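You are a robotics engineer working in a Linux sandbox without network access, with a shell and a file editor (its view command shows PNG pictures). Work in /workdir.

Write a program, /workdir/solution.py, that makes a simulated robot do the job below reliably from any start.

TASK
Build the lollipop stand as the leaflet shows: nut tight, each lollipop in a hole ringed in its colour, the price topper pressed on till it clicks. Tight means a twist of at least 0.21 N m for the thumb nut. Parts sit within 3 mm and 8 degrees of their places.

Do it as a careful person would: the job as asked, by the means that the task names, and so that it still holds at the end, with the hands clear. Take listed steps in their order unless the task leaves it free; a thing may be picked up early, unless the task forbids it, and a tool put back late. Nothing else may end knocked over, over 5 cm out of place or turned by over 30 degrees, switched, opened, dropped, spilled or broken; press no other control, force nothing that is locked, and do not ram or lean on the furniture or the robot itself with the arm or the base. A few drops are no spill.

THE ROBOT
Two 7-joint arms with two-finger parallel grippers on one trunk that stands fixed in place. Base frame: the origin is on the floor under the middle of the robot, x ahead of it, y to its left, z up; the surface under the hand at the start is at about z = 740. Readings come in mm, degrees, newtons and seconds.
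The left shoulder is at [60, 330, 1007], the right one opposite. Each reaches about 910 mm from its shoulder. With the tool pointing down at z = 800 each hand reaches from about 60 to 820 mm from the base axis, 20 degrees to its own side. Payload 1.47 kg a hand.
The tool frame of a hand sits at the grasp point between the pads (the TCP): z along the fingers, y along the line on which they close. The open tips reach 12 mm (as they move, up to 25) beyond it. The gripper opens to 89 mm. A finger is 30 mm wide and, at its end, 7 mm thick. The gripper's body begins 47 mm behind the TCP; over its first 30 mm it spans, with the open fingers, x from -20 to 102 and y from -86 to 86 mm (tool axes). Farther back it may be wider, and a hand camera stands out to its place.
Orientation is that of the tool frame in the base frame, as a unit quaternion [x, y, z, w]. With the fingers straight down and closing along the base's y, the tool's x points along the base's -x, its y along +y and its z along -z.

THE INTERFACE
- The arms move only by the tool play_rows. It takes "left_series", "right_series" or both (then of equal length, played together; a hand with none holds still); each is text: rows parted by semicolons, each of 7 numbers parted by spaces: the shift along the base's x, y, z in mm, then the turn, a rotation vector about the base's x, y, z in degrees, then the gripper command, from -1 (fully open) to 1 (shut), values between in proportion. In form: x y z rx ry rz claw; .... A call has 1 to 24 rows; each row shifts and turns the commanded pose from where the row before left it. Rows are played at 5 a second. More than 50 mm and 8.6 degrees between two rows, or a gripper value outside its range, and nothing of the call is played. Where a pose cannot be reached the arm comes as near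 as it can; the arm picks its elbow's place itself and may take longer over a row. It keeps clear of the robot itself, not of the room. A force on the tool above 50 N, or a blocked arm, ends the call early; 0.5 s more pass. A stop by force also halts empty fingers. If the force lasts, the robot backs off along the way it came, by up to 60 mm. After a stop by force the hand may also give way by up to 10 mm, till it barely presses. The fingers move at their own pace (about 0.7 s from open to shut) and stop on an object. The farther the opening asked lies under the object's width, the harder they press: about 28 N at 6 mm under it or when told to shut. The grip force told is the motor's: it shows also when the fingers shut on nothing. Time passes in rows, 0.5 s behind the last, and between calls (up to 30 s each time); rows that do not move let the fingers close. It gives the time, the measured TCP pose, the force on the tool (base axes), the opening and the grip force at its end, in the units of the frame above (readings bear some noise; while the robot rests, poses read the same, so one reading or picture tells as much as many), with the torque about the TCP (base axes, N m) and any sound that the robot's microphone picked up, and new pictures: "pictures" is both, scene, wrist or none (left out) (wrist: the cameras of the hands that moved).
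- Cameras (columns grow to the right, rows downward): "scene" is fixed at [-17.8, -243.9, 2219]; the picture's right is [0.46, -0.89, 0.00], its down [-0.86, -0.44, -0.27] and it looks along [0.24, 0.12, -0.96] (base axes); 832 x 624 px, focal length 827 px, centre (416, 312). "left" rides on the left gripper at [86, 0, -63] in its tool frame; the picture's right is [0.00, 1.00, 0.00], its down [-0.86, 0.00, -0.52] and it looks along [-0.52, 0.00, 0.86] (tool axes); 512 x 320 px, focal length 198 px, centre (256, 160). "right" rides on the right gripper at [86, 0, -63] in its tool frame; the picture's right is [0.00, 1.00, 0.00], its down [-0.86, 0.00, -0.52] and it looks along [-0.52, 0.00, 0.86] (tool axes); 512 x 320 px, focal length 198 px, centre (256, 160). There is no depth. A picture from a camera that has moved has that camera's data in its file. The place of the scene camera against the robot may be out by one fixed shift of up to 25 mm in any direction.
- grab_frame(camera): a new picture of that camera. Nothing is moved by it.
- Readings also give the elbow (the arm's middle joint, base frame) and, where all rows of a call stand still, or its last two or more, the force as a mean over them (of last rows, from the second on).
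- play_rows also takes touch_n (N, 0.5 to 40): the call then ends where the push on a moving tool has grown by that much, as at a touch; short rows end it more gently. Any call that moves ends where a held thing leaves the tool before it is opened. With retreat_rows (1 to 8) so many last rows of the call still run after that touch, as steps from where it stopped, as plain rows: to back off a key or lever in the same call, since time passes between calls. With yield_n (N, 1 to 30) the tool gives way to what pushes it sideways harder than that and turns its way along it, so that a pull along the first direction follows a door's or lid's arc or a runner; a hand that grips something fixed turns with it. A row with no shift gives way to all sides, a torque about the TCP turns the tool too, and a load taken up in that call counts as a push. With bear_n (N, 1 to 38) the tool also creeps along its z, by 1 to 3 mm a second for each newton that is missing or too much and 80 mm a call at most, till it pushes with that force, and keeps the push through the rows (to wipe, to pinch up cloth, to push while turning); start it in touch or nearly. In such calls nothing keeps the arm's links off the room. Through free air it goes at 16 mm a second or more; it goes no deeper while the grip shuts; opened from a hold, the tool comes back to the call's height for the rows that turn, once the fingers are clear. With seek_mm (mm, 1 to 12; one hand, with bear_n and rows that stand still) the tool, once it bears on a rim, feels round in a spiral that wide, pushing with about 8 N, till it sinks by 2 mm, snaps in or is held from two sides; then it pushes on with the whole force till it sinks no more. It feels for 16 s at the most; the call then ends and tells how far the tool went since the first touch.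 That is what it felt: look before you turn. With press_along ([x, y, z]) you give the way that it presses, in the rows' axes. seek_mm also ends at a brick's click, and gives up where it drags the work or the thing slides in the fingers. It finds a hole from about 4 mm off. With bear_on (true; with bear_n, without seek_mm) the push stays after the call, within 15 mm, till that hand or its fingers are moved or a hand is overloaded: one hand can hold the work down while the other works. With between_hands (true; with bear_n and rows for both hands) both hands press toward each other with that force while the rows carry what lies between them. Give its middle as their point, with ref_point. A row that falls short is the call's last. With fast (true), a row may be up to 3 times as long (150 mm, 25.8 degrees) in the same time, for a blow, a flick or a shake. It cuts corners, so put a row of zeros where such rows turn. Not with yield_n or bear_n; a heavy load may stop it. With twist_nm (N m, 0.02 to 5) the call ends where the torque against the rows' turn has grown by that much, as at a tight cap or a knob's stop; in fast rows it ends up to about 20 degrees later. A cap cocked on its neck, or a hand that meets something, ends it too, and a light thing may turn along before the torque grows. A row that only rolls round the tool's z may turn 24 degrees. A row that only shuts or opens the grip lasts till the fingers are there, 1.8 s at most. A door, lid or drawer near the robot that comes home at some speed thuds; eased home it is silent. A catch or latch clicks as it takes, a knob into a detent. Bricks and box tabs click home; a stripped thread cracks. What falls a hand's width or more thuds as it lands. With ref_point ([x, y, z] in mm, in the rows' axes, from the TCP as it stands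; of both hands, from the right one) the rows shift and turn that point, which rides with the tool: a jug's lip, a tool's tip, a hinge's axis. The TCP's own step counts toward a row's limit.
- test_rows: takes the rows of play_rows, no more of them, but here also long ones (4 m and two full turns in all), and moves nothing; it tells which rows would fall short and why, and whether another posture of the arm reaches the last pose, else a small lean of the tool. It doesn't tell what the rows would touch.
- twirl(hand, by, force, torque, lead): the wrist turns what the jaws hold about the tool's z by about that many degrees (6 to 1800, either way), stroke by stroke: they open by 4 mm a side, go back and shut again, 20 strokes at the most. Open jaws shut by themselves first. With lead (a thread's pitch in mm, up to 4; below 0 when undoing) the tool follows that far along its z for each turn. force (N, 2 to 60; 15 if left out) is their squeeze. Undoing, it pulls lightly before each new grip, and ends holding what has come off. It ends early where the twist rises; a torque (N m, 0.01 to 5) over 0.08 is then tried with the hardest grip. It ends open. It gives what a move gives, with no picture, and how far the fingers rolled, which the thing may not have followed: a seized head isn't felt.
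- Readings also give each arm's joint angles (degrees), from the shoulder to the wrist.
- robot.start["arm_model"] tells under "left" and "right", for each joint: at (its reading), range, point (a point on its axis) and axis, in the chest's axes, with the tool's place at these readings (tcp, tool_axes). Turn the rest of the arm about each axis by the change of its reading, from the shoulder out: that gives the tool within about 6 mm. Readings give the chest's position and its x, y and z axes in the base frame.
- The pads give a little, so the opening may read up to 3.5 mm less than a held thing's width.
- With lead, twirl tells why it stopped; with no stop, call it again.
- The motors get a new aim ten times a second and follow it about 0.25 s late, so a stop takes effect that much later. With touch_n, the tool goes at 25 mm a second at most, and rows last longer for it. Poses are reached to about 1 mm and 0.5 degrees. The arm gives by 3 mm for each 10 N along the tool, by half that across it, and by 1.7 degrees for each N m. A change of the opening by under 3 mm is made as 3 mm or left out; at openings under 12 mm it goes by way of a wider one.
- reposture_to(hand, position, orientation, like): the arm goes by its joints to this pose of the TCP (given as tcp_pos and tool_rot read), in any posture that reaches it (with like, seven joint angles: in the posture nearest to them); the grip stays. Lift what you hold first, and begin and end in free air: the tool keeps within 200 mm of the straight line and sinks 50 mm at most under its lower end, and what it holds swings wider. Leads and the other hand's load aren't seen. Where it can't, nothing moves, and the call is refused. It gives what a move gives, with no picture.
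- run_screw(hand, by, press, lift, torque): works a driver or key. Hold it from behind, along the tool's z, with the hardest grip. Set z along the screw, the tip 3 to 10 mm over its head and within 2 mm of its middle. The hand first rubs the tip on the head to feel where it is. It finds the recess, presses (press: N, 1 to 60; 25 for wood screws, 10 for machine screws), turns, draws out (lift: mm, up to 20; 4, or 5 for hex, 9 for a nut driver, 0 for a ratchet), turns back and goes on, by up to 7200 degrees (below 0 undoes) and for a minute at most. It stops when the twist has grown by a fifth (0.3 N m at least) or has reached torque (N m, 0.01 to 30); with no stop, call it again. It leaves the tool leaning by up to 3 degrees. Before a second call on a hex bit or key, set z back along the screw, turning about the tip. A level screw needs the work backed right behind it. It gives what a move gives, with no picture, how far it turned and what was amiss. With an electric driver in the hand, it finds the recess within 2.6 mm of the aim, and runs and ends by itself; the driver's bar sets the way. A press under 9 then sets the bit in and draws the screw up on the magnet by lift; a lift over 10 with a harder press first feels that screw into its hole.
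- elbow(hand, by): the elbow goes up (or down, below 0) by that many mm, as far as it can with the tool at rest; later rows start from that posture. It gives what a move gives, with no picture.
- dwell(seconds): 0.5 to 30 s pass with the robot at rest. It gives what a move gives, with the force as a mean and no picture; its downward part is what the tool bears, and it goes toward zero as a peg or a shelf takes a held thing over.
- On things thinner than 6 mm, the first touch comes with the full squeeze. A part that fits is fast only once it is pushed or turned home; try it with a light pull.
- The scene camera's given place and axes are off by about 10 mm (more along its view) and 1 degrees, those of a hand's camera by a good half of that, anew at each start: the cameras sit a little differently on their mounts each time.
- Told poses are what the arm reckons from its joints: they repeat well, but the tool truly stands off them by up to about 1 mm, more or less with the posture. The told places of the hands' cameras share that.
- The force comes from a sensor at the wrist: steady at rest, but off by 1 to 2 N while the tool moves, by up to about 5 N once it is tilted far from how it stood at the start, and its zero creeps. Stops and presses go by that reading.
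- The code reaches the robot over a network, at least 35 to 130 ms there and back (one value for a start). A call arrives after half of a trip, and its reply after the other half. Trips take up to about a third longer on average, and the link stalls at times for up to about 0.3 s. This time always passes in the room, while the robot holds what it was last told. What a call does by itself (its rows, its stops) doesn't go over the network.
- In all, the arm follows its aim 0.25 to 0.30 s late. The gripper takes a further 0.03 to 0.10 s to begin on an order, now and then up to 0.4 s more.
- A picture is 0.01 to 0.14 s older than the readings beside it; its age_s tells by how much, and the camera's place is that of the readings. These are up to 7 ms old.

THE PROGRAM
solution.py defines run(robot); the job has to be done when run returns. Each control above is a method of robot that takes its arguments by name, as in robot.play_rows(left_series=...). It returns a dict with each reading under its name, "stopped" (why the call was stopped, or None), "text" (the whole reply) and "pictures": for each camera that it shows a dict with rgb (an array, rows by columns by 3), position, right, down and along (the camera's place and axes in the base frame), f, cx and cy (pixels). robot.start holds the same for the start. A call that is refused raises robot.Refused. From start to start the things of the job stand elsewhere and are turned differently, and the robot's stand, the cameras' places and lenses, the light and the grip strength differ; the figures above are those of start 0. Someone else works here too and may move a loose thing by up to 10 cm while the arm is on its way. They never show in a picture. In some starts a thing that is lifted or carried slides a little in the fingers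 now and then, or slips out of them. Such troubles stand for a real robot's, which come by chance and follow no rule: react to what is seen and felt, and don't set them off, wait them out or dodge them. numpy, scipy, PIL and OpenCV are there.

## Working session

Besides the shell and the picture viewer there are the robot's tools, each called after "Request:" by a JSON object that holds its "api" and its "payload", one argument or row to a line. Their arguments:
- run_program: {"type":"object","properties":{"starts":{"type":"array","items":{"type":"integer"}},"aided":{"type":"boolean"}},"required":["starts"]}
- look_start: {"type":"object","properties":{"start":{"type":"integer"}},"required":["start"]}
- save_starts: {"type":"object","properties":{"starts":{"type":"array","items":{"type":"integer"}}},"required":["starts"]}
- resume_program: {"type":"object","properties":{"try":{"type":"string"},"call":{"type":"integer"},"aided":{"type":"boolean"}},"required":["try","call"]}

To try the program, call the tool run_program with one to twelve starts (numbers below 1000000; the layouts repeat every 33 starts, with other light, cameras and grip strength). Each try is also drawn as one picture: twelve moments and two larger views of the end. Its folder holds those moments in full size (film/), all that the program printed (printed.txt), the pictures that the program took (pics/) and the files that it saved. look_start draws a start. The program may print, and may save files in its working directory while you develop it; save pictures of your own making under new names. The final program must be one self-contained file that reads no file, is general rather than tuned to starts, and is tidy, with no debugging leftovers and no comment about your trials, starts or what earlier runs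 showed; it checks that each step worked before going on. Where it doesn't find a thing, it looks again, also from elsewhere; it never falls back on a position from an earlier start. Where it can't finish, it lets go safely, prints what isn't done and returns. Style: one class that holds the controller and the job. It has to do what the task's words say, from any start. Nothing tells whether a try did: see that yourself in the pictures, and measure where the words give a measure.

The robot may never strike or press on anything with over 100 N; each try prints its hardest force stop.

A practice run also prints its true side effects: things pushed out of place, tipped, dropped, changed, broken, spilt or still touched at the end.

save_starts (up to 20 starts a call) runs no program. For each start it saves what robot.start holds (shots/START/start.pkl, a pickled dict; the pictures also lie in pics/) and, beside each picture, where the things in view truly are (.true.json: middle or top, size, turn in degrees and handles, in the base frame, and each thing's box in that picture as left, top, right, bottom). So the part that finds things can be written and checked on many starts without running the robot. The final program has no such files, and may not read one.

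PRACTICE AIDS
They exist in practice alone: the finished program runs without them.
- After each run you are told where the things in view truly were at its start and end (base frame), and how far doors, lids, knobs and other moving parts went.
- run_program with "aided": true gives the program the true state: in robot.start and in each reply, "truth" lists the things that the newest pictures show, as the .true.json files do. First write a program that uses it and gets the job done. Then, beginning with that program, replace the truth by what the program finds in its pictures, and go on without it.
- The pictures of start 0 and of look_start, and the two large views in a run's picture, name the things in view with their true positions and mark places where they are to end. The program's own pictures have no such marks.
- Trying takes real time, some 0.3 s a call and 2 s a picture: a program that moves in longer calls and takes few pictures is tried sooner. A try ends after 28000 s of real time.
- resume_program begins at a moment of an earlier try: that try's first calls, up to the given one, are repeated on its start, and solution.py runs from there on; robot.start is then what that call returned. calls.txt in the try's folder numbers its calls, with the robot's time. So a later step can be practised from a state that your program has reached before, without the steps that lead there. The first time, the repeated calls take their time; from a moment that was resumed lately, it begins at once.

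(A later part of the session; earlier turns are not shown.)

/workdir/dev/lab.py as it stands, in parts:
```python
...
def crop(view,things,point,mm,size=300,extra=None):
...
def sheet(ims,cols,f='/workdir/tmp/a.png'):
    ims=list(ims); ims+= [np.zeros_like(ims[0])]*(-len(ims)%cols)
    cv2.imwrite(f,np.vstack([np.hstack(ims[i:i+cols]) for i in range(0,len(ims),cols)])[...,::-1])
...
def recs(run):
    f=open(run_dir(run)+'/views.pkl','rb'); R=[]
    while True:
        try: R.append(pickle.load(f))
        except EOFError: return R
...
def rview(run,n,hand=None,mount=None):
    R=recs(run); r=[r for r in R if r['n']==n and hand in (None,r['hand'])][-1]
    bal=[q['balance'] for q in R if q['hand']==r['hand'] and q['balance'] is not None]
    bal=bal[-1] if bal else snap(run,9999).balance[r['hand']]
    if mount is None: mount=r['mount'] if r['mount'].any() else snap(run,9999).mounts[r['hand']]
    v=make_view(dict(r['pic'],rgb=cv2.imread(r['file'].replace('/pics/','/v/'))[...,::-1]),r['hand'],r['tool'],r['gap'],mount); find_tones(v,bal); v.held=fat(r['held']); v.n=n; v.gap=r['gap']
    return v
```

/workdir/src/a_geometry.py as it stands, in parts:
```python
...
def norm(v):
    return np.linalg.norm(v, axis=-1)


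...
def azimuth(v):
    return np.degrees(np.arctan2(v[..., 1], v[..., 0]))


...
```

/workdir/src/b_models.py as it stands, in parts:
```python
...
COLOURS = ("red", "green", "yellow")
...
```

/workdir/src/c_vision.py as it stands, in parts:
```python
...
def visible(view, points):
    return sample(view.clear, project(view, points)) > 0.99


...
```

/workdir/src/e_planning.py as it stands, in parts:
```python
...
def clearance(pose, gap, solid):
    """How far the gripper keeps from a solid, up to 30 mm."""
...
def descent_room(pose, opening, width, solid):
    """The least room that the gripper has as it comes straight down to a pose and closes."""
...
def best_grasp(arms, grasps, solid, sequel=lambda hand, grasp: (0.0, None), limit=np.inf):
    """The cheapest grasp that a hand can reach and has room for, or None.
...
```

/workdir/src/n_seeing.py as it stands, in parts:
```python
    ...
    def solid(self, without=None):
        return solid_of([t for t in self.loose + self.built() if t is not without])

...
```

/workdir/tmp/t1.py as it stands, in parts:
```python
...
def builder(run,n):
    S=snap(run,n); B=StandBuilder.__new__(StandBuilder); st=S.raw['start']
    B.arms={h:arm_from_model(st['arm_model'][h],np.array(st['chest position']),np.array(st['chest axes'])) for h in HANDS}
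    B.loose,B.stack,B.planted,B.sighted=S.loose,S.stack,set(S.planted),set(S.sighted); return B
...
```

Request:
{"api": "resume_program", "payload": {
  "try": "032_start75",
  "call": 296
}}

```text
start 75: the program ran to its end; ended at 3927 s after 1505 calls; force stops 0; side effects: none; picture: runs/047_start75/film.png
truly, at the start (base frame, mm): stand foot middle [541.0, 204.0, 828.0], turned 156.0 degrees; large tier middle [500.0, 444.0, 761.0], turned -78.0 degrees; small tier middle [312.0, 571.0, 759.0], turned 178.0 degrees; spacer middle [678.0, 530.0, 751.0], turned -110.0 degrees; spacer middle [301.0, 699.0, 751.0], turned -158.0 degrees; collar middle [408.0, 294.0, 744.0], turned -67.0 degrees; red lollipop middle [350.0, 150.0, 748.0], turned 174.0 degrees; red lollipop middle [275.0, -73.0, 748.0], turned -127.0 degrees; red lollipop middle [324.0, -83.0, 748.0], turned 157.0 degrees; red lollipop middle [333.0, -3.0, 748.0], turned 61.0 degrees; green lollipop middle [550.0, -274.0, 748.0], turned 113.0 degrees; green lollipop middle [576.0, -314.0, 748.0], turned -97.0 degrees; green lollipop middle [646.0, -96.0, 748.0], turned -121.0 degrees; green lollipop middle [697.0, -71.0, 748.0], turned -131.0 degrees; yellow lollipop middle [297.0, 186.0, 748.0], turned 4.0 degrees; yellow lollipop middle [284.0, -278.0, 748.0], turned -172.0 degrees
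truly, at the end (base frame, mm): stand foot middle [540.0, 204.0, 828.0], turned 156.0 degrees; large tier middle [540.0, 204.0, 799.0], turned -112.0 degrees; small tier middle [540.0, 204.0, 861.0], turned 158.0 degrees; spacer middle [540.0, 204.0, 831.0], turned -158.0 degrees; collar middle [540.0, 204.0, 884.0], turned -67.0 degrees; red lollipop middle [343.0, 92.0, 748.0], turned 109.0 degrees; red lollipop middle [324.0, -83.0, 748.0], turned 157.0 degrees; red lollipop middle [577.0, 298.0, 780.0], turned 91.0 degrees; green lollipop middle [666.0, 191.0, 748.0], turned 43.0 degrees; green lollipop middle [369.0, 8.0, 748.0], turned 7.0 degrees; green lollipop middle [646.0, -96.0, 748.0], turned -121.0 degrees; green lollipop middle [704.0, 155.0, 748.0], turned -81.0 degrees; yellow lollipop middle [297.0, 186.0, 748.0], turned 4.0 degrees; yellow lollipop middle [284.0, -278.0, 748.0], turned -172.0 degrees; yellow lollipop middle [657.0, -229.0, 748.0], turned 125.0 degrees; yellow lollipop middle [351.0, 127.0, 748.0], turned -54.0 degrees
0 336 62 [] ['r80 red[487.6 145.  752.5] az-19 el-7 s0.65 st0.37', 'r93 green[547.1 297.5 752.5] az66 el-7 s0.55 st0.53', 'r92 red[590.  283.4 807.3] az127 el-52 s0.66 st0.21']
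1 433 56 [] ['r80 red[487.7 144.9 752.5] az-19 el-7 s0.66 st0.35', 'r92 red[590.2 283.3 807.1] az128 el-52 s0.66 st0.22', 'r92 green[572.3 117.6 806.7] az-66 el-51 s0.65 st0.20']
[494 pick] Setback: the fingers met something on their way to the green.
2 603 78 [] ['r90 green[611.6 147.9 807.2] az-38 el-52 s0.65 st0.13', 'r81 red[487.4 145.  752.5] az-19 el-7 s0.66 st0.39', 'r92 red[590.  283.1 807.2] az128 el-52 s0.67 st0.24']
3 716 70 [] ['r93 red[590.1 283.7 806.3] az128 el-51 s0.56 st0.29', 'r81 red[487.8 144.6 752.5] az-19 el-7 s0.63 st0.36']
4 819 69 [] ['r92 red[588.8 283.3 805.6] az126 el-51 s0.51 st0.24', 'r80 red[487.9 145.2 752.5] az-19 el-7 s0.63 st0.40', 'r79 green[598.9 150.  752.5] az-53 el-7 s0.57 st0.51']
5 920 58 [] ['r80 red[487.7 145.  752.5] az-19 el-7 s0.61 st0.36', 'r78 green[619.8 210.  752.5] az33 el-6 s0.63 st0.34', 'r92 red[590.1 283.  807.3] az128 el-52 s0.66 st0.23']
[978 relocate] Setback: no hand can take the green.
[1040 relocate] Setback: no hand can take the green.
6 1146 59 [] ['r81 red[487.7 144.6 752.5] az-19 el-7 s0.61 st0.36', 'r92 red[590.  283.1 807.2] az128 el-52 s0.66 st0.24']
7 1236 76 [] ['r93 red[589.8 283.9 806.5] az126 el-51 s0.56 st0.29', 'r80 red[487.7 144.6 752.5] az-19 el-7 s0.61 st0.35', 'r96 green[635.3 226.  752.5] az-41 el2 s0.63 st0.32']
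[1328 relocate] Setback: no hand can take the green.
[1401 relocate] Setback: no hand can take the green.
[1464 relocate] Setback: no hand can take the green.
[1528 relocate] Setback: no hand can take the green.
[1594 relocate] Setback: no hand can take the green.
[1660 relocate] Setback: no hand can take the green.
[1724 relocate] Setback: no hand can take the green.
[1799 relocate] Setback: no hand can take the green.
Stopping: no hand can take the green.
Not done: stand 4 red lollipop(s); stand 4 green lollipop(s); stand 4 yellow lollipop(s); press the topper on.
calls 1801 t 3926.8 cpu 539 stack 7 planted 0 tight True
```

```bash
cd /workdir; sed -n 184,200p src/b_models.py; grep -n "^# survey\|=> search_stand\|relocate\|SETBACK" runs/047_start75/log.txt | cut -c1-250 | sed -n '14,44p'
```

```text
def tip_reach(gap):
    """How far the finger tips stand out beyond the TCP."""
    return np.interp(gap, [0, 20, 35, 50, 70, FULL_GAP], [25, 25, 24, 22, 18, 12])


def gripper_boxes(gap):
    """Boxes round the gripper, in the tool frame, each as its low and its high corner."""
    inner, tip = gap / 2, tip_reach(gap)
    finger = [((-15, inner, tip - 12), (15, inner + 7, tip)),
              ((-15, inner, tip - 34), (15, inner + 13.5, tip - 12)),
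              ((-16, inner, tip - 52), (16, inner + 24, tip - 34)),
              ((-19, inner, -75), (19, min(inner + 52, 86), tip - 52))]
    mirrored = [((low[0], -high[1], low[2]), (high[0], -low[1], high[2])) for low, high in finger]
    body = [((-21, -53, -80), (36, 53, -47)), ((-30, -55, -115), (38, 55, -80)), ((-45, -55, -260), (45, 55, -115)),
            ((-58, -17, -119), (-30, 17, -81)), ((36, -17, -125), (90, 17, -85)), ((71, -18, -97), (113, 18, -60))]
    return np.array(finger + mirrored + body, float)
603:# survey @920
647:   => search_stand ['red[487.7 145.  752.5] az-19 el-7 s0.61 st0.36', 'green[619.8 210.  752.5] az33 el-6 s0.63 st0.34', 'red[590.1 283.  807.3] az128 el-52 s0.66 st0.23'] cpu3.7
666:# relocate green[619.8 210.  752.5] az33 el-6 s0.63 (left,right) @978
667:!! SETBACK no hand can take the green
671:# survey @980
717:   => search_stand ['red[487.9 144.7 752.5] az-19 el-7 s0.64 st0.41', 'green[619.5 209.8 752.5] az31 el-6 s0.61 st0.31', 'red[590.2 283.1 807.4] az128 el-52 s0.67 st0.23'] cpu3.8
736:# relocate green[619.5 209.8 752.5] az31 el-6 s0.61 (left,right) @1040
737:!! SETBACK no hand can take the green
741:# survey @1042
795:   => search_stand ['red[589.8 283.9 806.4] az127 el-51 s0.56 st0.29', 'red[487.3 145.1 752.5] az-19 el-7 s0.64 st0.37'] cpu3.2
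840:# survey @1146
885:   => search_stand ['red[487.7 144.6 752.5] az-19 el-7 s0.61 st0.36', 'red[590.  283.1 807.2] az128 el-52 s0.66 st0.24'] cpu3.2
931:# survey @1236
986:   => search_stand ['red[589.8 283.9 806.5] az126 el-51 s0.56 st0.29', 'red[487.7 144.6 752.5] az-19 el-7 s0.61 st0.35', 'green[635.3 226.  752.5] az-41 el2 s0.63 st0.32'] cpu3.3
1005:# relocate green[635.3 226.  752.5] az-41 el2 s0.63 (left,right) @1312
1022:   => relocate [] cpu7.2
1023:# relocate green[635.3 226.  752.5] az-41 el2 s0.63 (left,right) @1328
1024:!! SETBACK no hand can take the green
1031:# survey @1334
1080:   => search_stand ['red[487.6 144.7 752.5] az-19 el-7 s0.68 st0.38', 'green[643.6 218.  752.5] az-51 el-6 s0.67 st0.35', 'red[590.1 283.1 807.3] az128 el-52 s0.68 st0.22'] cpu3.8
1099:# relocate green[643.6 218.  752.5] az-51 el-6 s0.67 (left,right) @1401
1100:!! SETBACK no hand can take the green
1104:# survey @1403
1151:   => search_stand ['red[487.9 144.9 752.5] az-19 el-7 s0.60 st0.37', 'green[643.7 218.4 752.5] az-51 el-6 s0.66 st0.38', 'red[590.  283.1 807.4] az128 el-52 s0.65 st0.23'] cpu3.4
1170:# relocate green[643.7 218.4 752.5] az-51 el-6 s0.66 (left,right) @1464
1171:!! SETBACK no hand can take the green
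1175:# survey @1466
1223:   => search_stand ['red[487.8 145.  752.5] az-19 el-7 s0.62 st0.37', 'green[643.7 218.3 752.5] az-51 el-6 s0.70 st0.36', 'red[590.1 283.2 807.5] az128 el-52 s0.64 st0.23'] cpu3.3
1242:# relocate green[643.7 218.3 752.5] az-51 el-6 s0.70 (left,right) @1528
1243:!! SETBACK no hand can take the green
1247:# survey @1530
```

```bash
cd /workdir; cat > tmp/t14.py <<'E'
exec(open('/workdir/tmp/t1.py').read())
run='047_start75'
for n in (978,1040,1328,1799):
    B=builder(run,n); ax=B.stack[0].place
    for t in B.loose:
        if t.kind in COLOURS and norm(t.place[:2]-ax[:2])<115:
            print(n,t.kind,t.place,'az %.0f el %.0f'%(azimuth(t.rot[:,2]),np.degrees(np.arcsin(t.rot[2,2]))))
            if t.kind!='green' and n!=1799: continue
            for name,f in (('stick',stick_grasps),('head',head_grasps),('length',lengthwise_grasps)):
                G=f(t); solid=B.solid(t)
                R=np.array([descent_room(g.pose,g.opening,g.width,solid) for g in G]); R0=np.array([min(clearance(g.pose,gap,solid) for gap in (g.opening,g.width)) for g in G])
                g=best_grasp(B.arms,G,solid)
                print('    ',name,len(G),'descent',R.max(initial=-9).round(1),'static',R0.max(initial=-9).round(1),None if g is None else (g.hand,round(g.cost,1)))
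V=[rview(run,r['n'],r['hand']) for r in recs(run)[-24:]]
t=[t for t in B.loose if t.kind=='green' and norm(t.place[:2]-ax[:2])<115][0]
sheet([crop(v,[t],t.place,110,380) for v in V if visible(v,t.place[None])[0]][-8:],4)
E
python tmp/t14.py
```

```text
978 red [487.74 145.01 752.5 ] az -19 el -7
978 green [619.78 209.95 752.5 ] az 33 el -6
     stick 94 descent 0.0 static 0.0 None
     head 80 descent 0.0 static 0.0 None
     length 398 descent 0.0 static 0.0 None
978 red [590.06 283.04 807.31] az 128 el -52
1040 red [487.9  144.73 752.5 ] az -19 el -7
1040 green [619.48 209.85 752.5 ] az 31 el -6
     stick 94 descent 0.0 static 0.0 None
     head 80 descent 0.0 static 0.0 None
     length 398 descent 0.0 static 0.0 None
1040 red [590.15 283.13 807.38] az 128 el -52
1328 red [589.75 283.89 806.54] az 126 el -51
1328 red [487.74 144.65 752.5 ] az -19 el -7
1328 green [635.33 225.97 752.5 ] az -41 el 2
     stick 414 descent 0.4 static 0.4 None
     head 80 descent 0.0 static 0.0 None
     length 248 descent 0.0 static 0.0 None
1799 red [589.25 283.96 806.54] az 126 el -51
     stick 175 descent 1.7 static 4.8 ('left', 9.6)
     head 350 descent 6.9 static 6.9 ('left', 5.4)
     length 600 descent 8.5 static 8.5 ('left', 5.0)
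1799 red [487.4  144.75 752.5 ] az -19 el -7
     stick 50 descent 0.0 static 0.0 None
     head 80 descent 0.0 static 0.0 None
     length 410 descent 0.0 static 0.0 None
1799 green [643.63 217.7  752.49] az -51 el -6
     stick 94 descent -2.9 static -2.9 None
     head 80 descent 0.0 static 0.0 None
     length 398 descent 0.0 static 0.0 None
```

View /workdir/tmp/a.png

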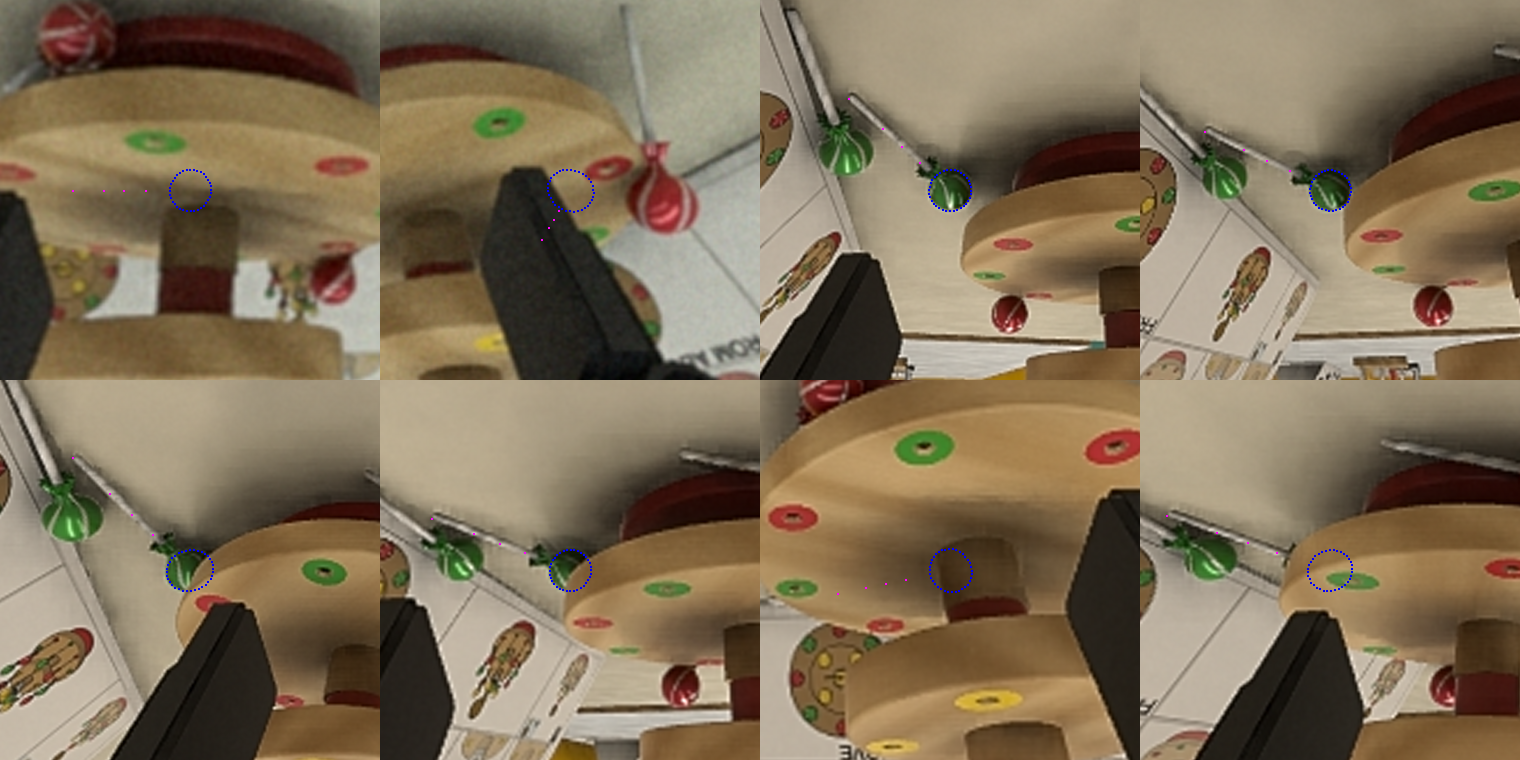

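```bash
cd /workdir && ls && ls dev tmp bak | head -120 && wc src/*.py && cat build.sh
```

```text
__pycache__
bak
build.sh
dev
lg
pics
runs
shots
solution.py
src
start0
tmp
bak:
solution_final_a.py
solution_final_b.py
solution_plain_031.py
src_031
src_038
src_0422
src_045
src_0600
src_2130

dev:
__pycache__
base.py
exp.py
kin.py
lab.py
old_motion.py
patch.py
plan.py
resume.txt
shim.py
vis.py

tmp:
a.png
b.png
cal.py
col.py
col2.py
cp.py
d1.py
d2.py
e1.py
e2.py
e3.py
ed.py
ends.py
feas.py
g47.py
h1.py
hs.py
hs2.py
hs3.py
hs4.py
hs5.py
hsdata.pkl
ins.py
l.txt
lint.py
lol.txt
m.py
mont.py
new.pkl
new.txt
o1.txt
o2.txt
old.pkl
old.txt
p1.py
p1.txt
p2.py
p3.py
patch_drop.py
plan1.txt
plan2.txt
r1.py
rf.py
sh.py
stuck.py
t1.py
t10.py
t11.py
t12.py
t13.py
t14.py
t2.py
t3.py
t4.py
t5.py
t6.py
t7.py
t8.py
t9.py
v1.py
v2.py
v3.py
v4.py
v5.py
v6.py
v7.py
world33.pkl
world34.pkl
world35.pkl
world36.pkl
world37.pkl
world38.pkl
world39.pkl
world40.pkl
world41.pkl
world42.pkl
world43.pkl
x.py
y.py
   161    822   6117 src/a_geometry.py
   199   1252   8839 src/b_models.py
   208   1380  10706 src/c_vision.py
   263   1938  14351 src/d_detect.py
   385   2669  19196 src/e_planning.py
   250   1542  12968 src/m_motion.py
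   177   1051   9183 src/n_seeing.py
   141    905   7867 src/o_handling.py
   458   2707  23949 src/p_job.py
  2242  14266 113176 total
#!/bin/bash
# build.sh [dev]: joins the sources into solution.py; with 'dev', adds the logging shim
cd /workdir; cat src/*.py > solution.py
[ "$1" = dev ] && echo "exec(open('/workdir/dev/shim.py').read())" >> solution.py
python -m py_compile solution.py && wc -l solution.py
```

```bash
cd /workdir && cat src/e_planning.py && cat tmp/t5.py && cat tmp/t12.py
```

```text
# ---------------------------------------------------------------- planning

HOVER = 75.0
# How far over a part's base the finger tips keep: clear of a tier's plate, and of the collar once the nut is down.
TIP_HEIGHTS = {"spacer": 2, "large tier": 20, "small tier": 20, "collar": 2, "nut": 5}
SIGN_WIDTH = 4.5
STANDING_LEANS = (0, -10, -20)


def compose(pose, local):
    return pose[0] + pose[1] @ local[0], pose[1] @ local[1]


def inverse(pose):
    return -pose[0] @ pose[1], pose[1].T


def pose_of(thing):
    return thing.place, thing.rot


def put(thing, pose):
    return altered(thing, place=pose[0], rot=pose[1])


def raised(pose, height):
    return pose[0] + height * UP, pose[1]


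def backed(pose, distance):
    return pose[0] - distance * pose[1][:, 2], pose[1]


def clearance(pose, gap, solid):
    """How far the gripper keeps from a solid, up to 30 mm."""
    local = (solid[:, :3] - pose[0]) @ pose[1]
    near = np.all((local > vec(-95, -120, -295)) & (local < vec(150, 120, 65)), 1)
    low, high = gripper_boxes(gap).transpose(1, 0, 2)
    outside = np.maximum(np.maximum(low - local[near, None], local[near, None] - high), 0)
    return np.min(norm(outside) - solid[near, 3:], initial=30.0)


def arm_clearance(arm, joints, solid):
    """How far the forearm and the wrist keep from a solid, for each row of joint angles."""
    place, rot, points, axes = forward(arm, np.radians(joints))
    tall = solid[solid[:, 2] > TABLE + 90]
    if not len(tall):
        return np.full(len(joints), np.inf)
    elbow, wrist, wrist_axis = points[:, 3], points[:, 5], axes[:, 5]
    bones = [np.linspace(elbow, wrist + side * wrist_axis, 12) for side in (-45, 0, 45)]
    bones.append(np.linspace(wrist, place - 200 * rot[:, :, 2], 4))
    away, nearest = cKDTree(tall[:, :3]).query(np.concatenate(bones))
    return (away - tall[nearest, 3]).min(0) - 52


def gripper_corners(gap):
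    return np.concatenate([box_corners(low, high) for low, high in gripper_boxes(gap)])


def gripper_solid(pose, gap):
    points = [np.stack(np.meshgrid(*(np.linspace(a, b, int((b - a) / 12) + 2) for a, b in zip(low, high))), -1).reshape(-1, 3)
              for low, high in gripper_boxes(gap)]
    return placed(beads(np.concatenate(points)), *pose)


def above(pose, gaps, floor):
    """The pose, raised as far as it takes to keep the gripper over a floor at these openings."""
    lowest = pose[0][2] + min((gripper_corners(gap) @ pose[1][2]).min() for gap in gaps)
    return raised(pose, max(floor - lowest, 0.0))


def tightness(room, wanted=8.0, least=1.5):
    """The cost of having only so much room."""
    return np.where(room < least, np.inf, 6 * (np.maximum(wanted - room, 0) / wanted) ** 2)


def reach_costs(arm, poses, solid, lift=0.0):
    """What it costs an arm to take each of some poses, and to stand that much higher."""
    places, rots = (np.array(part) for part in zip(*poses))
    joints, costs = postures(arm, places, rots)
    able = np.flatnonzero(np.isfinite(costs))
    if len(able):
        costs[able] += tightness(arm_clearance(arm, joints[able], solid), 30, 5)
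        if lift:
            costs[able] = np.maximum(costs[able], postures(arm, places[able] + lift * UP, rots[able])[1])
    return costs


def descent_room(pose, opening, width, solid):
    """The least room that the gripper has as it comes straight down to a pose and closes."""
    solid = solid[norm(solid[:, :2] - pose[0][:2]) < 300]
    room = min(clearance(pose, gap, solid) for gap in (opening, (opening + width) / 2, width))
    for height in (8, 18, 30, 50, 75, 110, 150):
        if room > 0 and pose[0][2] + height < solid[:, 2].max(initial=0) + 60:
            room = min(room, clearance(raised(pose, height), opening, solid))
    return room


def shying(pose, grasp, thing, others):
    """A grasp's pose, stepped aside so that the closing fingers nudge a thing away from its neighbours, which roll off if struck."""
    body, across, play = solid_of([thing]), unit(pose[1][:, 1] * vec(1, 1, 0)), (grasp.opening - grasp.width) / 2
    near, solid = [solid_of([t]) for t in others if distance(t, thing) < 35], solid_of(others)

    def cost(step):
        nudge = (pose[0] - thing.place) @ pose[1][:, 1] + step
        if step and (abs(nudge) > play - 3 or descent_room((pose[0] + step * across, pose[1]), grasp.opening, grasp.width, solid) < 1):
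            return np.inf
        gaps = [(norm(body[:, None, :3] + nudge * across - other[:, :3]) - body[:, 3:] - other[:, 3]).min() for other in near]
        return np.exp(-np.array(gaps) / 3).sum() + 0.03 * abs(step)
    return pose[0] + min((0, play / 3, -play / 3), key=cost) * across, pose[1]


def make_grasp(pose, opening, width, cost, **more):
    return SimpleNamespace(pose=pose, opening=opening, width=width, cost=cost, **more)


def upright_grip(kind, place, yaw, lean):
    """The tool's pose round an upright part whose origin is at a place."""
    rot = tool_axes(yaw, lean)
    floor = place[2] + TIP_HEIGHTS[kind]
    pad = vec(max(lean / 3, -8) if lean <= 0 else 1, 0, 24)
    return above((vec(place[0], place[1], floor - 20) - rot @ pad, rot), [30], floor)


def upright_grasps(thing, leans):
    width = 32.0 if thing.kind in ("large tier", "small tier", "collar") else 29.7
    return [make_grasp(upright_grip(thing.kind, thing.place, yaw, lean), opening, width, cost + 0.5 * rank, yaw=yaw, lean=lean)
            for rank, lean in enumerate(leans) for yaw in range(0, 360, 10) for opening, cost in ((50, 0), (40, 1.5))
            if not tipped(thing)]


def crosswise_poses(thing, along, depth, gaps):
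    """Tool poses, each with a cost, that close across a lying thing's axis at a point along it."""
    way = thing.rot[:, 2]
    for yaw in azimuth(way) + vec(0, 180):
        for lean in (0, 12, -12, 24, -24, 36, -36):
            for roll in (0, 8, -8, 16, -16):
                rot = turn(roll * way) @ tool_axes(yaw, lean)
                pose = above((thing.place + along * way - (25 - depth) * rot[:, 2], rot), gaps, TABLE + 1.5)
                yield pose, (np.degrees(np.arcsin(way @ rot[:, 2])) / 22) ** 2 + (lean / 30) ** 2 + (roll / 10) ** 2


def stick_grasps(thing):
    grasps, own = [], placed(thing.solid[:4], *pose_of(thing))
    stick = thing.place + np.arange(25, STICK)[:, None] * thing.rot[:, 2]
    for along, dear in ((43, 0.0), (53, 0.6), (63, 1.5)):
        for opening, depth, narrow in ((26, 14, 0.0), (16, 9, 2.0)):
            for pose, cost in crosswise_poses(thing, along, depth, (opening, 4)):
                local = (stick - pose[0]) @ pose[1]
                bite = np.sum((np.abs(local[:, 0]) < 14) & (local[:, 2] < 23))
                if bite >= 10 and np.abs(local[int(along) - 25, 1]) < opening / 2 - 4.5 and clearance(pose, 4, own) > 0.5:
                    grasps.append(make_grasp(pose, opening, 4.0, cost + dear + narrow + (28 - bite) / 8))
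    return grasps


def head_grasps(thing):
    grasps = []
    for yaw in azimuth(thing.rot[:, 2]) + np.array([0, 15, -15, 30, -30])[:, None] + vec(0, 180):
        for side in yaw:
            for lean in (0, 15, -15, 30, -30, 45, -45):
                for roll in (0, 15, -15, 28, -28):
                    rot = tool_axes(side, lean) @ turn(roll * EX)
                    pose = above((thing.place - 15 * rot[:, 2], rot), (38, 25), TABLE + 1.5)
                    x, y, z = (thing.place - pose[0]) @ rot
                    if z < 21 and abs(x) < 9 and abs(y) < 3:
                        grasps.append(make_grasp(pose, 38, 2 * HEAD, 2 + (lean / 30) ** 2 + (roll / 15) ** 2))
    return grasps


def socket_grasps(thing):
    sign = placed(thing.solid[thing.solid[:, 2] > 40], *pose_of(thing))
    return [make_grasp(pose, opening, 25.0, cost + narrow) for opening, narrow in ((44, 0.0), (35, 1.5))
            for pose, cost in crosswise_poses(thing, 7, 11, (opening, 25))
            if ((thing.place + 7 * thing.rot[:, 2] - pose[0]) @ pose[1])[2] < 21 and clearance(pose, 25, sign) > 4]


def stem_grasps(thing):
    ends = placed(thing.solid[thing.solid[:, 3] < 4], *pose_of(thing))
    return [make_grasp(pose, 22, 8.0, cost + 3) for along in (29, 33) for depth in (6, 3)
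            for pose, cost in crosswise_poses(thing, along, depth, (22, 8))
            if ((thing.place + along * thing.rot[:, 2] - pose[0]) @ pose[1])[2] < 23
            and min(clearance(pose, gap, ends) for gap in (22, 8)) > 1]


def sign_grasps(thing):
    """Grasps from above on the sign of a topper that stands."""
    return [make_grasp(compose(pose_of(thing), taking), 30, SIGN_WIDTH, 0.0, lean=lean)
            for lean in STANDING_LEANS for taking in taking_poses(thing.kind, None, lean)]


def rim_grasps(thing):
    """Grasps across a part that lies on its rim; the more they lean, the nearer to upright they can set it."""
    radius, height = SLEEVES[thing.kind]
    return [make_grasp(pose, 2 * radius + 14, 2 * radius, 4 * pose[1][2, 2] ** 4)
            for pose, _ in crosswise_poses(thing, height / 2, 8, (2 * radius + 14, 2 * radius)) if abs(pose[1][2, 1]) < 0.01]


def lengthwise_grasps(thing):
    """Grasps that need no room beside a lying thing: they close along its head or socket, one finger over its stem."""
    way, level = thing.rot[:, 2], heading(azimuth(thing.rot[:, 2]))
    if thing.kind == "topper":
        middle, width, opening, least, slopes, skews = 7, 14.0, 26, -7, [np.degrees(np.arcsin(way[2]))], [0]
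    else:
        middle, width, opening, least, slopes, skews = 0, 2 * HEAD, 33, -3.8, (20, 14, 7, 0), (0, 15, -15, 35, -35)
    centre, grasps = thing.place + middle * way, []
    stem = placed(thing.solid[thing.solid[:, 3] > 0][1:], *pose_of(thing))
    for slope, skew, side, lean in product(slopes, skews, (90, -90), (0, 12, -12, 24, -24)):
        rot = turn(slope * np.cross(level, UP)) @ tool_axes(azimuth(way) + side + skew, lean)
        for aside in (0, 7, -7):
            for bite in np.arange(4, least, -1.0):
                pose = centre - rot @ vec(aside, 0, tip_reach(width) - bite), rot
                if above(pose, [opening], TABLE + 1.5)[0][2] == pose[0][2] and clearance(pose, width, stem) > 0.4:
                    grasps.append(make_grasp(pose, opening, width, 5 + (4 - bite) / 2 + abs(lean) / 20 + abs(aside) / 10))
                    break
    return grasps


def all_grasps(thing):
    """Every way of taking a thing that serves to move it."""
    if thing.kind in COLOURS:
        return stick_grasps(thing) + head_grasps(thing) + lengthwise_grasps(thing)
    if thing.kind == "topper":
        return sign_grasps(thing) if on_socket(thing) else socket_grasps(thing) + stem_grasps(thing) + lengthwise_grasps(thing)
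    return rim_grasps(thing) if tipped(thing) else upright_grasps(thing, (0, -12, 15, -24, 30, -35, 42))


def best_grasp(arms, grasps, solid, sequel=lambda hand, grasp: (0.0, None), limit=np.inf):
    """The cheapest grasp that a hand can reach and has room for, or None.

    The sequel gives the cost of what follows a grasp, and the plan for it."""
    if not grasps:
        return None
    options = [(cost + grasp.cost, hand, grasp) for hand, arm in arms.items()
               for cost, grasp in zip(reach_costs(arm, [g.pose for g in grasps], solid, HOVER), grasps)]
    best = None
    for cost, hand, grasp in sorted(options, key=lambda option: option[0]):
        if cost >= limit:
            break
        later, plan = sequel(hand, grasp)
        if cost + later < limit:
            cost += later + tightness(descent_room(grasp.pose, grasp.opening, grasp.width, solid))
            if cost < limit:
                best, limit = altered(grasp, hand=hand, cost=float(cost), plan=plan), cost
    return best


def delivery_costs(arm, poses, gap, solid, lift):
    """What it costs an arm to bring a thing down to each of some tool poses and to open there."""
    costs = reach_costs(arm, poses, solid, lift)
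    for k in np.flatnonzero(np.isfinite(costs)):
        costs[k] += tightness(min(clearance(raised(poses[k], height), gap, solid) for height in (0, 25)))
    return costs


def blindness(poses, targets, solid):
    """The cost of how nearly the view from each tool pose's camera to its target is blocked."""
    eyes = np.array([place + rot @ CAMERA for place, rot in poses])
    rays = targets + np.arange(30, 150, 5.0)[:, None, None] * unit(eyes - targets)
    away, nearest = cKDTree(solid[:, :3]).query(rays)
    return tightness((away - solid[nearest, 3]).min(0), 18, 9)


def axial_grip(kind, lean):
    """A lollipop's or the topper's pose in the hand that sets it upright with this lean of the tool."""
    rot = turn(lean * EY)
    if kind == "topper":
        return 10 * UP + SIGN * rot[:, 2], rot @ turn(180 * EY)
    return 15 * UP, rot


def taking_poses(kind, giving, lean):
    """The poses in which the second hand may take a thing from the first; all in the thing's frame."""
    if kind == "topper":
        turns = [np.eye(3), turn(180 * UP)]
    else:
        turns = [frame(UP, giving[1][:, 2])]
    return [compose((0 * UP, rot), inverse(axial_grip(kind, lean))) for rot in turns]


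def passing_room(giving, opening, taking):
    """The room between two grippers that hold one thing, as the second comes on and the first opens."""
    first = gripper_solid(giving, opening)
    return min(clearance(backed(taking, distance), 45, first) for distance in (0, 30))


def meeting(arms, giver, held, taking, solid, edge):
    """The giving hand's pose at which both arms meet easily: low over a free part of the table, and far from its edge."""
    taker, taking = OTHER[giver], compose(pose_of(held), taking)
    pair = frame(UP + taking[1][:, 2], UP - taking[1][:, 2])
    options = [(vec(x, y, z), skew) for x in edge + vec(70, 130, 190, 250, 310) for y in range(-250, 301, 50)
               for z in (860, 910, 970, 1040) for skew in (0, 25, -25)]
    rots = {skew: frame(-UP, heading(skew - 90 * SIDE[giver])) @ pair.T for skew in (0, 25, -25)}
    poses = [(middle - rots[skew] @ held.place, rots[skew]) for middle, skew in options]
    costs = np.array([(z - 860) / 90 + ((edge + 310 - x) / 80) ** 2 + (y / 300) ** 2 + abs(skew) / 40
                      for (x, y, z), skew in options])
    costs += reach_costs(arms[giver], poses, solid) + reach_costs(arms[taker], [compose(p, taking) for p in poses], solid)
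    tree, best, limit = cKDTree(solid[:, :3]), None, np.inf
    for k in np.argsort(costs):
        if costs[k] >= limit:
            break
        carried = solid_of([put(held, compose(poses[k], pose_of(held)))])[:, :3]
        tools = [poses[k], compose(poses[k], taking)]
        room = min(tree.query(carried)[0].min() - 20, *(clearance(tool, 45, solid) for tool in tools),
                   *(tool[0][2] + (gripper_corners(45) @ tool[1][2]).min() - TABLE for tool in tools),
                   *(tree.query(backed(tool, WRIST)[0])[0] - 125 for tool in tools))
        under = solid[norm(solid[:, :2] - options[k][0][:2]) < 70, 2].max(initial=TABLE) - TABLE
        cost = costs[k] + tightness(room, 30, 12) + min(under / 25, 3)
        if cost < limit:
            best, limit = poses[k], cost
    return best


def at_rest(thing):
    """A thing as it lies once it is let go on the bare table."""
    way = thing.rot[:, 2]
    if thing.kind in LYING and not on_socket(thing):
        return put(thing, (vec(*thing.place[:2], TABLE + HEAD), swing(way, directions(azimuth(way), RESTING)[0]) @ thing.rot))
    return make_thing(thing.kind, vec(*solid_of([thing])[:, :2].mean(0), TABLE), swing(way, UP) @ thing.rot)


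def setting_down(held, tool, gap):
    """The tool's height and axes at which what it holds comes nearest to rest on the table.

    A part comes to stand, and so does the topper if it is held by its sign."""
    if held.kind in LYING and held.width != SIGN_WIDTH:
        rots = [tool_axes(0, lean) for lean in sorted(range(-69, 46, 3), key=abs)] + [tool[1]]
    else:
        rots = [min((tool_axes(0, lean) for lean in range(-58, 43)), key=lambda rot: -abs(rot[2] @ held.rot[:, 2]))]
    load, options = solid_of([held]), []
    for rank, rot in enumerate(rots):
        heights = load[:, :3] @ rot[2]
        lowest = min((heights - load[:, 3]).min(), (gripper_corners(min(gap, held.width)) @ rot[2]).min() - 0.5)
        options.append((heights.mean() - lowest + 0.1 * rank, TABLE - lowest, rot))
    return min(options, key=lambda option: option[0])[1:]


def free_spot(arms, hand, users, held, tool, gap, solid, axis, edge):
    """The tool's pose that lays a held thing on a free spot, away from the stand's axis and in the users' easy reach."""
    height, rot = setting_down(held, tool, gap)
    body = placed(solid_of([held]), 0 * UP, rot)
    middle = (body[:, :3].min(0) + body[:, :3].max(0)) / 2 * vec(1, 1, 0)
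    size = norm(body[:, :2] - middle[:2]).max()
    spots = grid_points(vec(max(edge + 60, 330) + min(size, 70), -480), vec(700, 700), 20, height).reshape(-1, 3)
    costs = tightness(cKDTree(solid[:, :2]).query(spots[:, :2])[0] - size, 60, 10) + norm(spots - tool[0]) / 400
    costs += tightness(norm(spots[:, :2] - axis[:2]) - size - 92, 110, 30)
    for user in users:
        far = norm(spots[:, :2] - arms[user].points[0, :2])
        costs += (np.maximum(far - 560, 0) / 70) ** 2 + (np.maximum(330 - far, 0) / 60) ** 2 + 30 * (far > 690)
    best, limit = None, np.inf
    for k in np.argsort(costs)[:200]:
        if costs[k] < limit:
            poses = [(spots[k] - spin @ middle, spin @ rot) for spin in turn(np.arange(0, 360, 20.0)[:, None] * UP)]
            retaking = [(vec(*spots[k, :2], TABLE + 26), tool_axes(yaw)) for yaw in (0, 180)]
            total = costs[k] + delivery_costs(arms[hand], poses, gap, solid, HOVER)
            total += sum(min(reach_costs(arms[user], retaking, solid).min(), 20) for user in users)
            if total.min() < limit:
                best, limit = poses[total.argmin()], total.min()
    return best


def viewpoints(arm, target, distance, count, solid, roofs):
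    """Tool poses, in the order to take them, from which the hand's camera looks at a target from several sides.

    If the target has things over it, the camera looks in under them."""
    options = [(yaw, lean) for lean in ((0, 15, 30) if roofs else (0, -15, -30)) for yaw in range(0, 360, 10)]
    poses = []
    for yaw, lean in options:
        rot = tool_axes(yaw, lean)
        aside = 25 * (-1) ** (yaw // 10)
        poses.append((target - rot @ (CAMERA + aside * EY + distance * vec(-0.52, 0, 0.86)), rot))
    yaws, leans = np.array(options).T
    costs = 3 * reach_costs(arm, poses, solid) + np.abs(leans) / 10
    if roofs:
        costs += 2 * blindness(poses, target, solid_of(roofs))
    for k in np.flatnonzero(np.isfinite(costs)):
        costs[k] += tightness(clearance(poses[k], FULL_GAP, solid), 25, 12)
    chosen = []
    while len(chosen) < count and np.isfinite(costs.min()):
        chosen.append(costs.argmin())
        apart_by = yaws - yaws[chosen[-1]]
        costs += 5 * np.exp(-(wrap(apart_by) / 45) ** 2) + 1.5 * np.exp(-(wrap(apart_by, 90) / 12) ** 2)
        costs[chosen[-1]] = np.inf
    return sorted((poses[k] for k in chosen), key=lambda pose: postures(arm, *pose)[0][0, 6])
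import sys,re,os
os.environ['OPENBLAS_NUM_THREADS']='1'
src=sys.argv[1]
exec(open('/workdir/tmp/t1.py').read().replace("exec(open('/workdir/dev/lab.py').read())","exec(open('/workdir/dev/lab.py').read().replace('/workdir/src/',src+'/'))").replace("'/workdir/src/[m-z]_*.py'","src+'/[m-z]_*.py'"))
cv2.setNumThreads(1)
runs={}
for f in sorted(glob.glob('/workdir/runs/0*/log.txt')):
    t=open(f).read()
    if t.startswith('# survey @0') and t.count('# plant')>=12: runs[int(f.split('start')[1].split('/')[0])%33]=f.split('/')[3]
out={}
for k,run in sorted(runs.items()):
    for what,kind,n in re.findall(r'\n# (plant|crown|thread) ?([a-z]*(?: tier)?).*@(\d+)',open(run_dir(run)+'/log.txt').read()):
        if what=='thread' and kind not in('nut','collar'): continue
        try: B=builder(run,int(n))
        except Exception as e: continue
        B.sighted=set(HANDS); t0=time.time()
        try:
            if what=='plant': g,t=B.plan_passing(kind,{h:B.standing(h).place for h in B.holes(kind)})
            elif what=='crown': g,t=B.plan_passing('topper',{'stud':B.stack[0].place+STUD*UP})
            else: g,t,_=B.plan_threading(*[c for c in COLUMN if c[0]==kind][0])
        except Exception as e: print(run,n,repr(e)); continue
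        m=None
        if g is not None and what!='thread':
            held=altered(put(t,compose(inverse(g.pose),pose_of(t))),width=g.width); taking=g.plan[-3]
            if taking is not None:
                p=meeting(B.arms,g.hand,held,taking,B.solid(t)); m=None if p is None else compose(p,pose_of(held))[0].round().tolist()
        out[run,int(n)]=(what,kind,None if g is None else (g.hand,round(g.cost,1)),m,time.time()-t0)
pickle.dump(out,open(sys.argv[2],'wb'))
import sys,re,os
exec(open('/workdir/tmp/t1.py').read())
runs={}
for f in sorted(glob.glob('/workdir/runs/0*/log.txt')):
    t=open(f).read()
    if t.startswith('# survey @0') and t.count('# plant')>=12: runs[int(f.split('start')[1].split('/')[0])%33]=f.split('/')[3]
ims=[]
for k,run in sorted(runs.items()):
    try:
        R=recs(run)[:12]; V=[rview(run,r['n'],r['hand']) for r in R]
    except Exception as e: print(run,e); continue
    P=grid_points(vec(100,-900),vec(1200,1000),5,TABLE)
    num=sum(sample(v.tones['table'],project(v,P))*visible(v,P) for v in V); den=sum(visible(v,P)*1.0 for v in V)
    M=num/np.maximum(den,1); M[den==0]=np.nan
    xs=P[...,0]; ax=0 if np.ptp(xs[:,0])>0 else 1
    if ax: M=M.T; P=P.transpose(1,0,2)
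    X=P[:,0,0]; Y=P[0,:,1]
    row=np.nanmedian(M[:,(Y>-400)&(Y<500)],1); col=np.nanmedian(M[(X>400)&(X<650)],0)
    S=snap(run,40); leaf=[t for t in S.loose if t.kind=='leaflet']; ls=solid_of(leaf)
    ok=X[row>0.6]; oy=Y[col>0.6]
    print(k,run,'x',ok.min(),ok.max(),'y',oy.min(),oy.max(),'foot',S.stack[0].place[:2].round(),'leaflet',ls[:,:3].min(0).round(),ls[:,:3].max(0).round(),flush=True)
```

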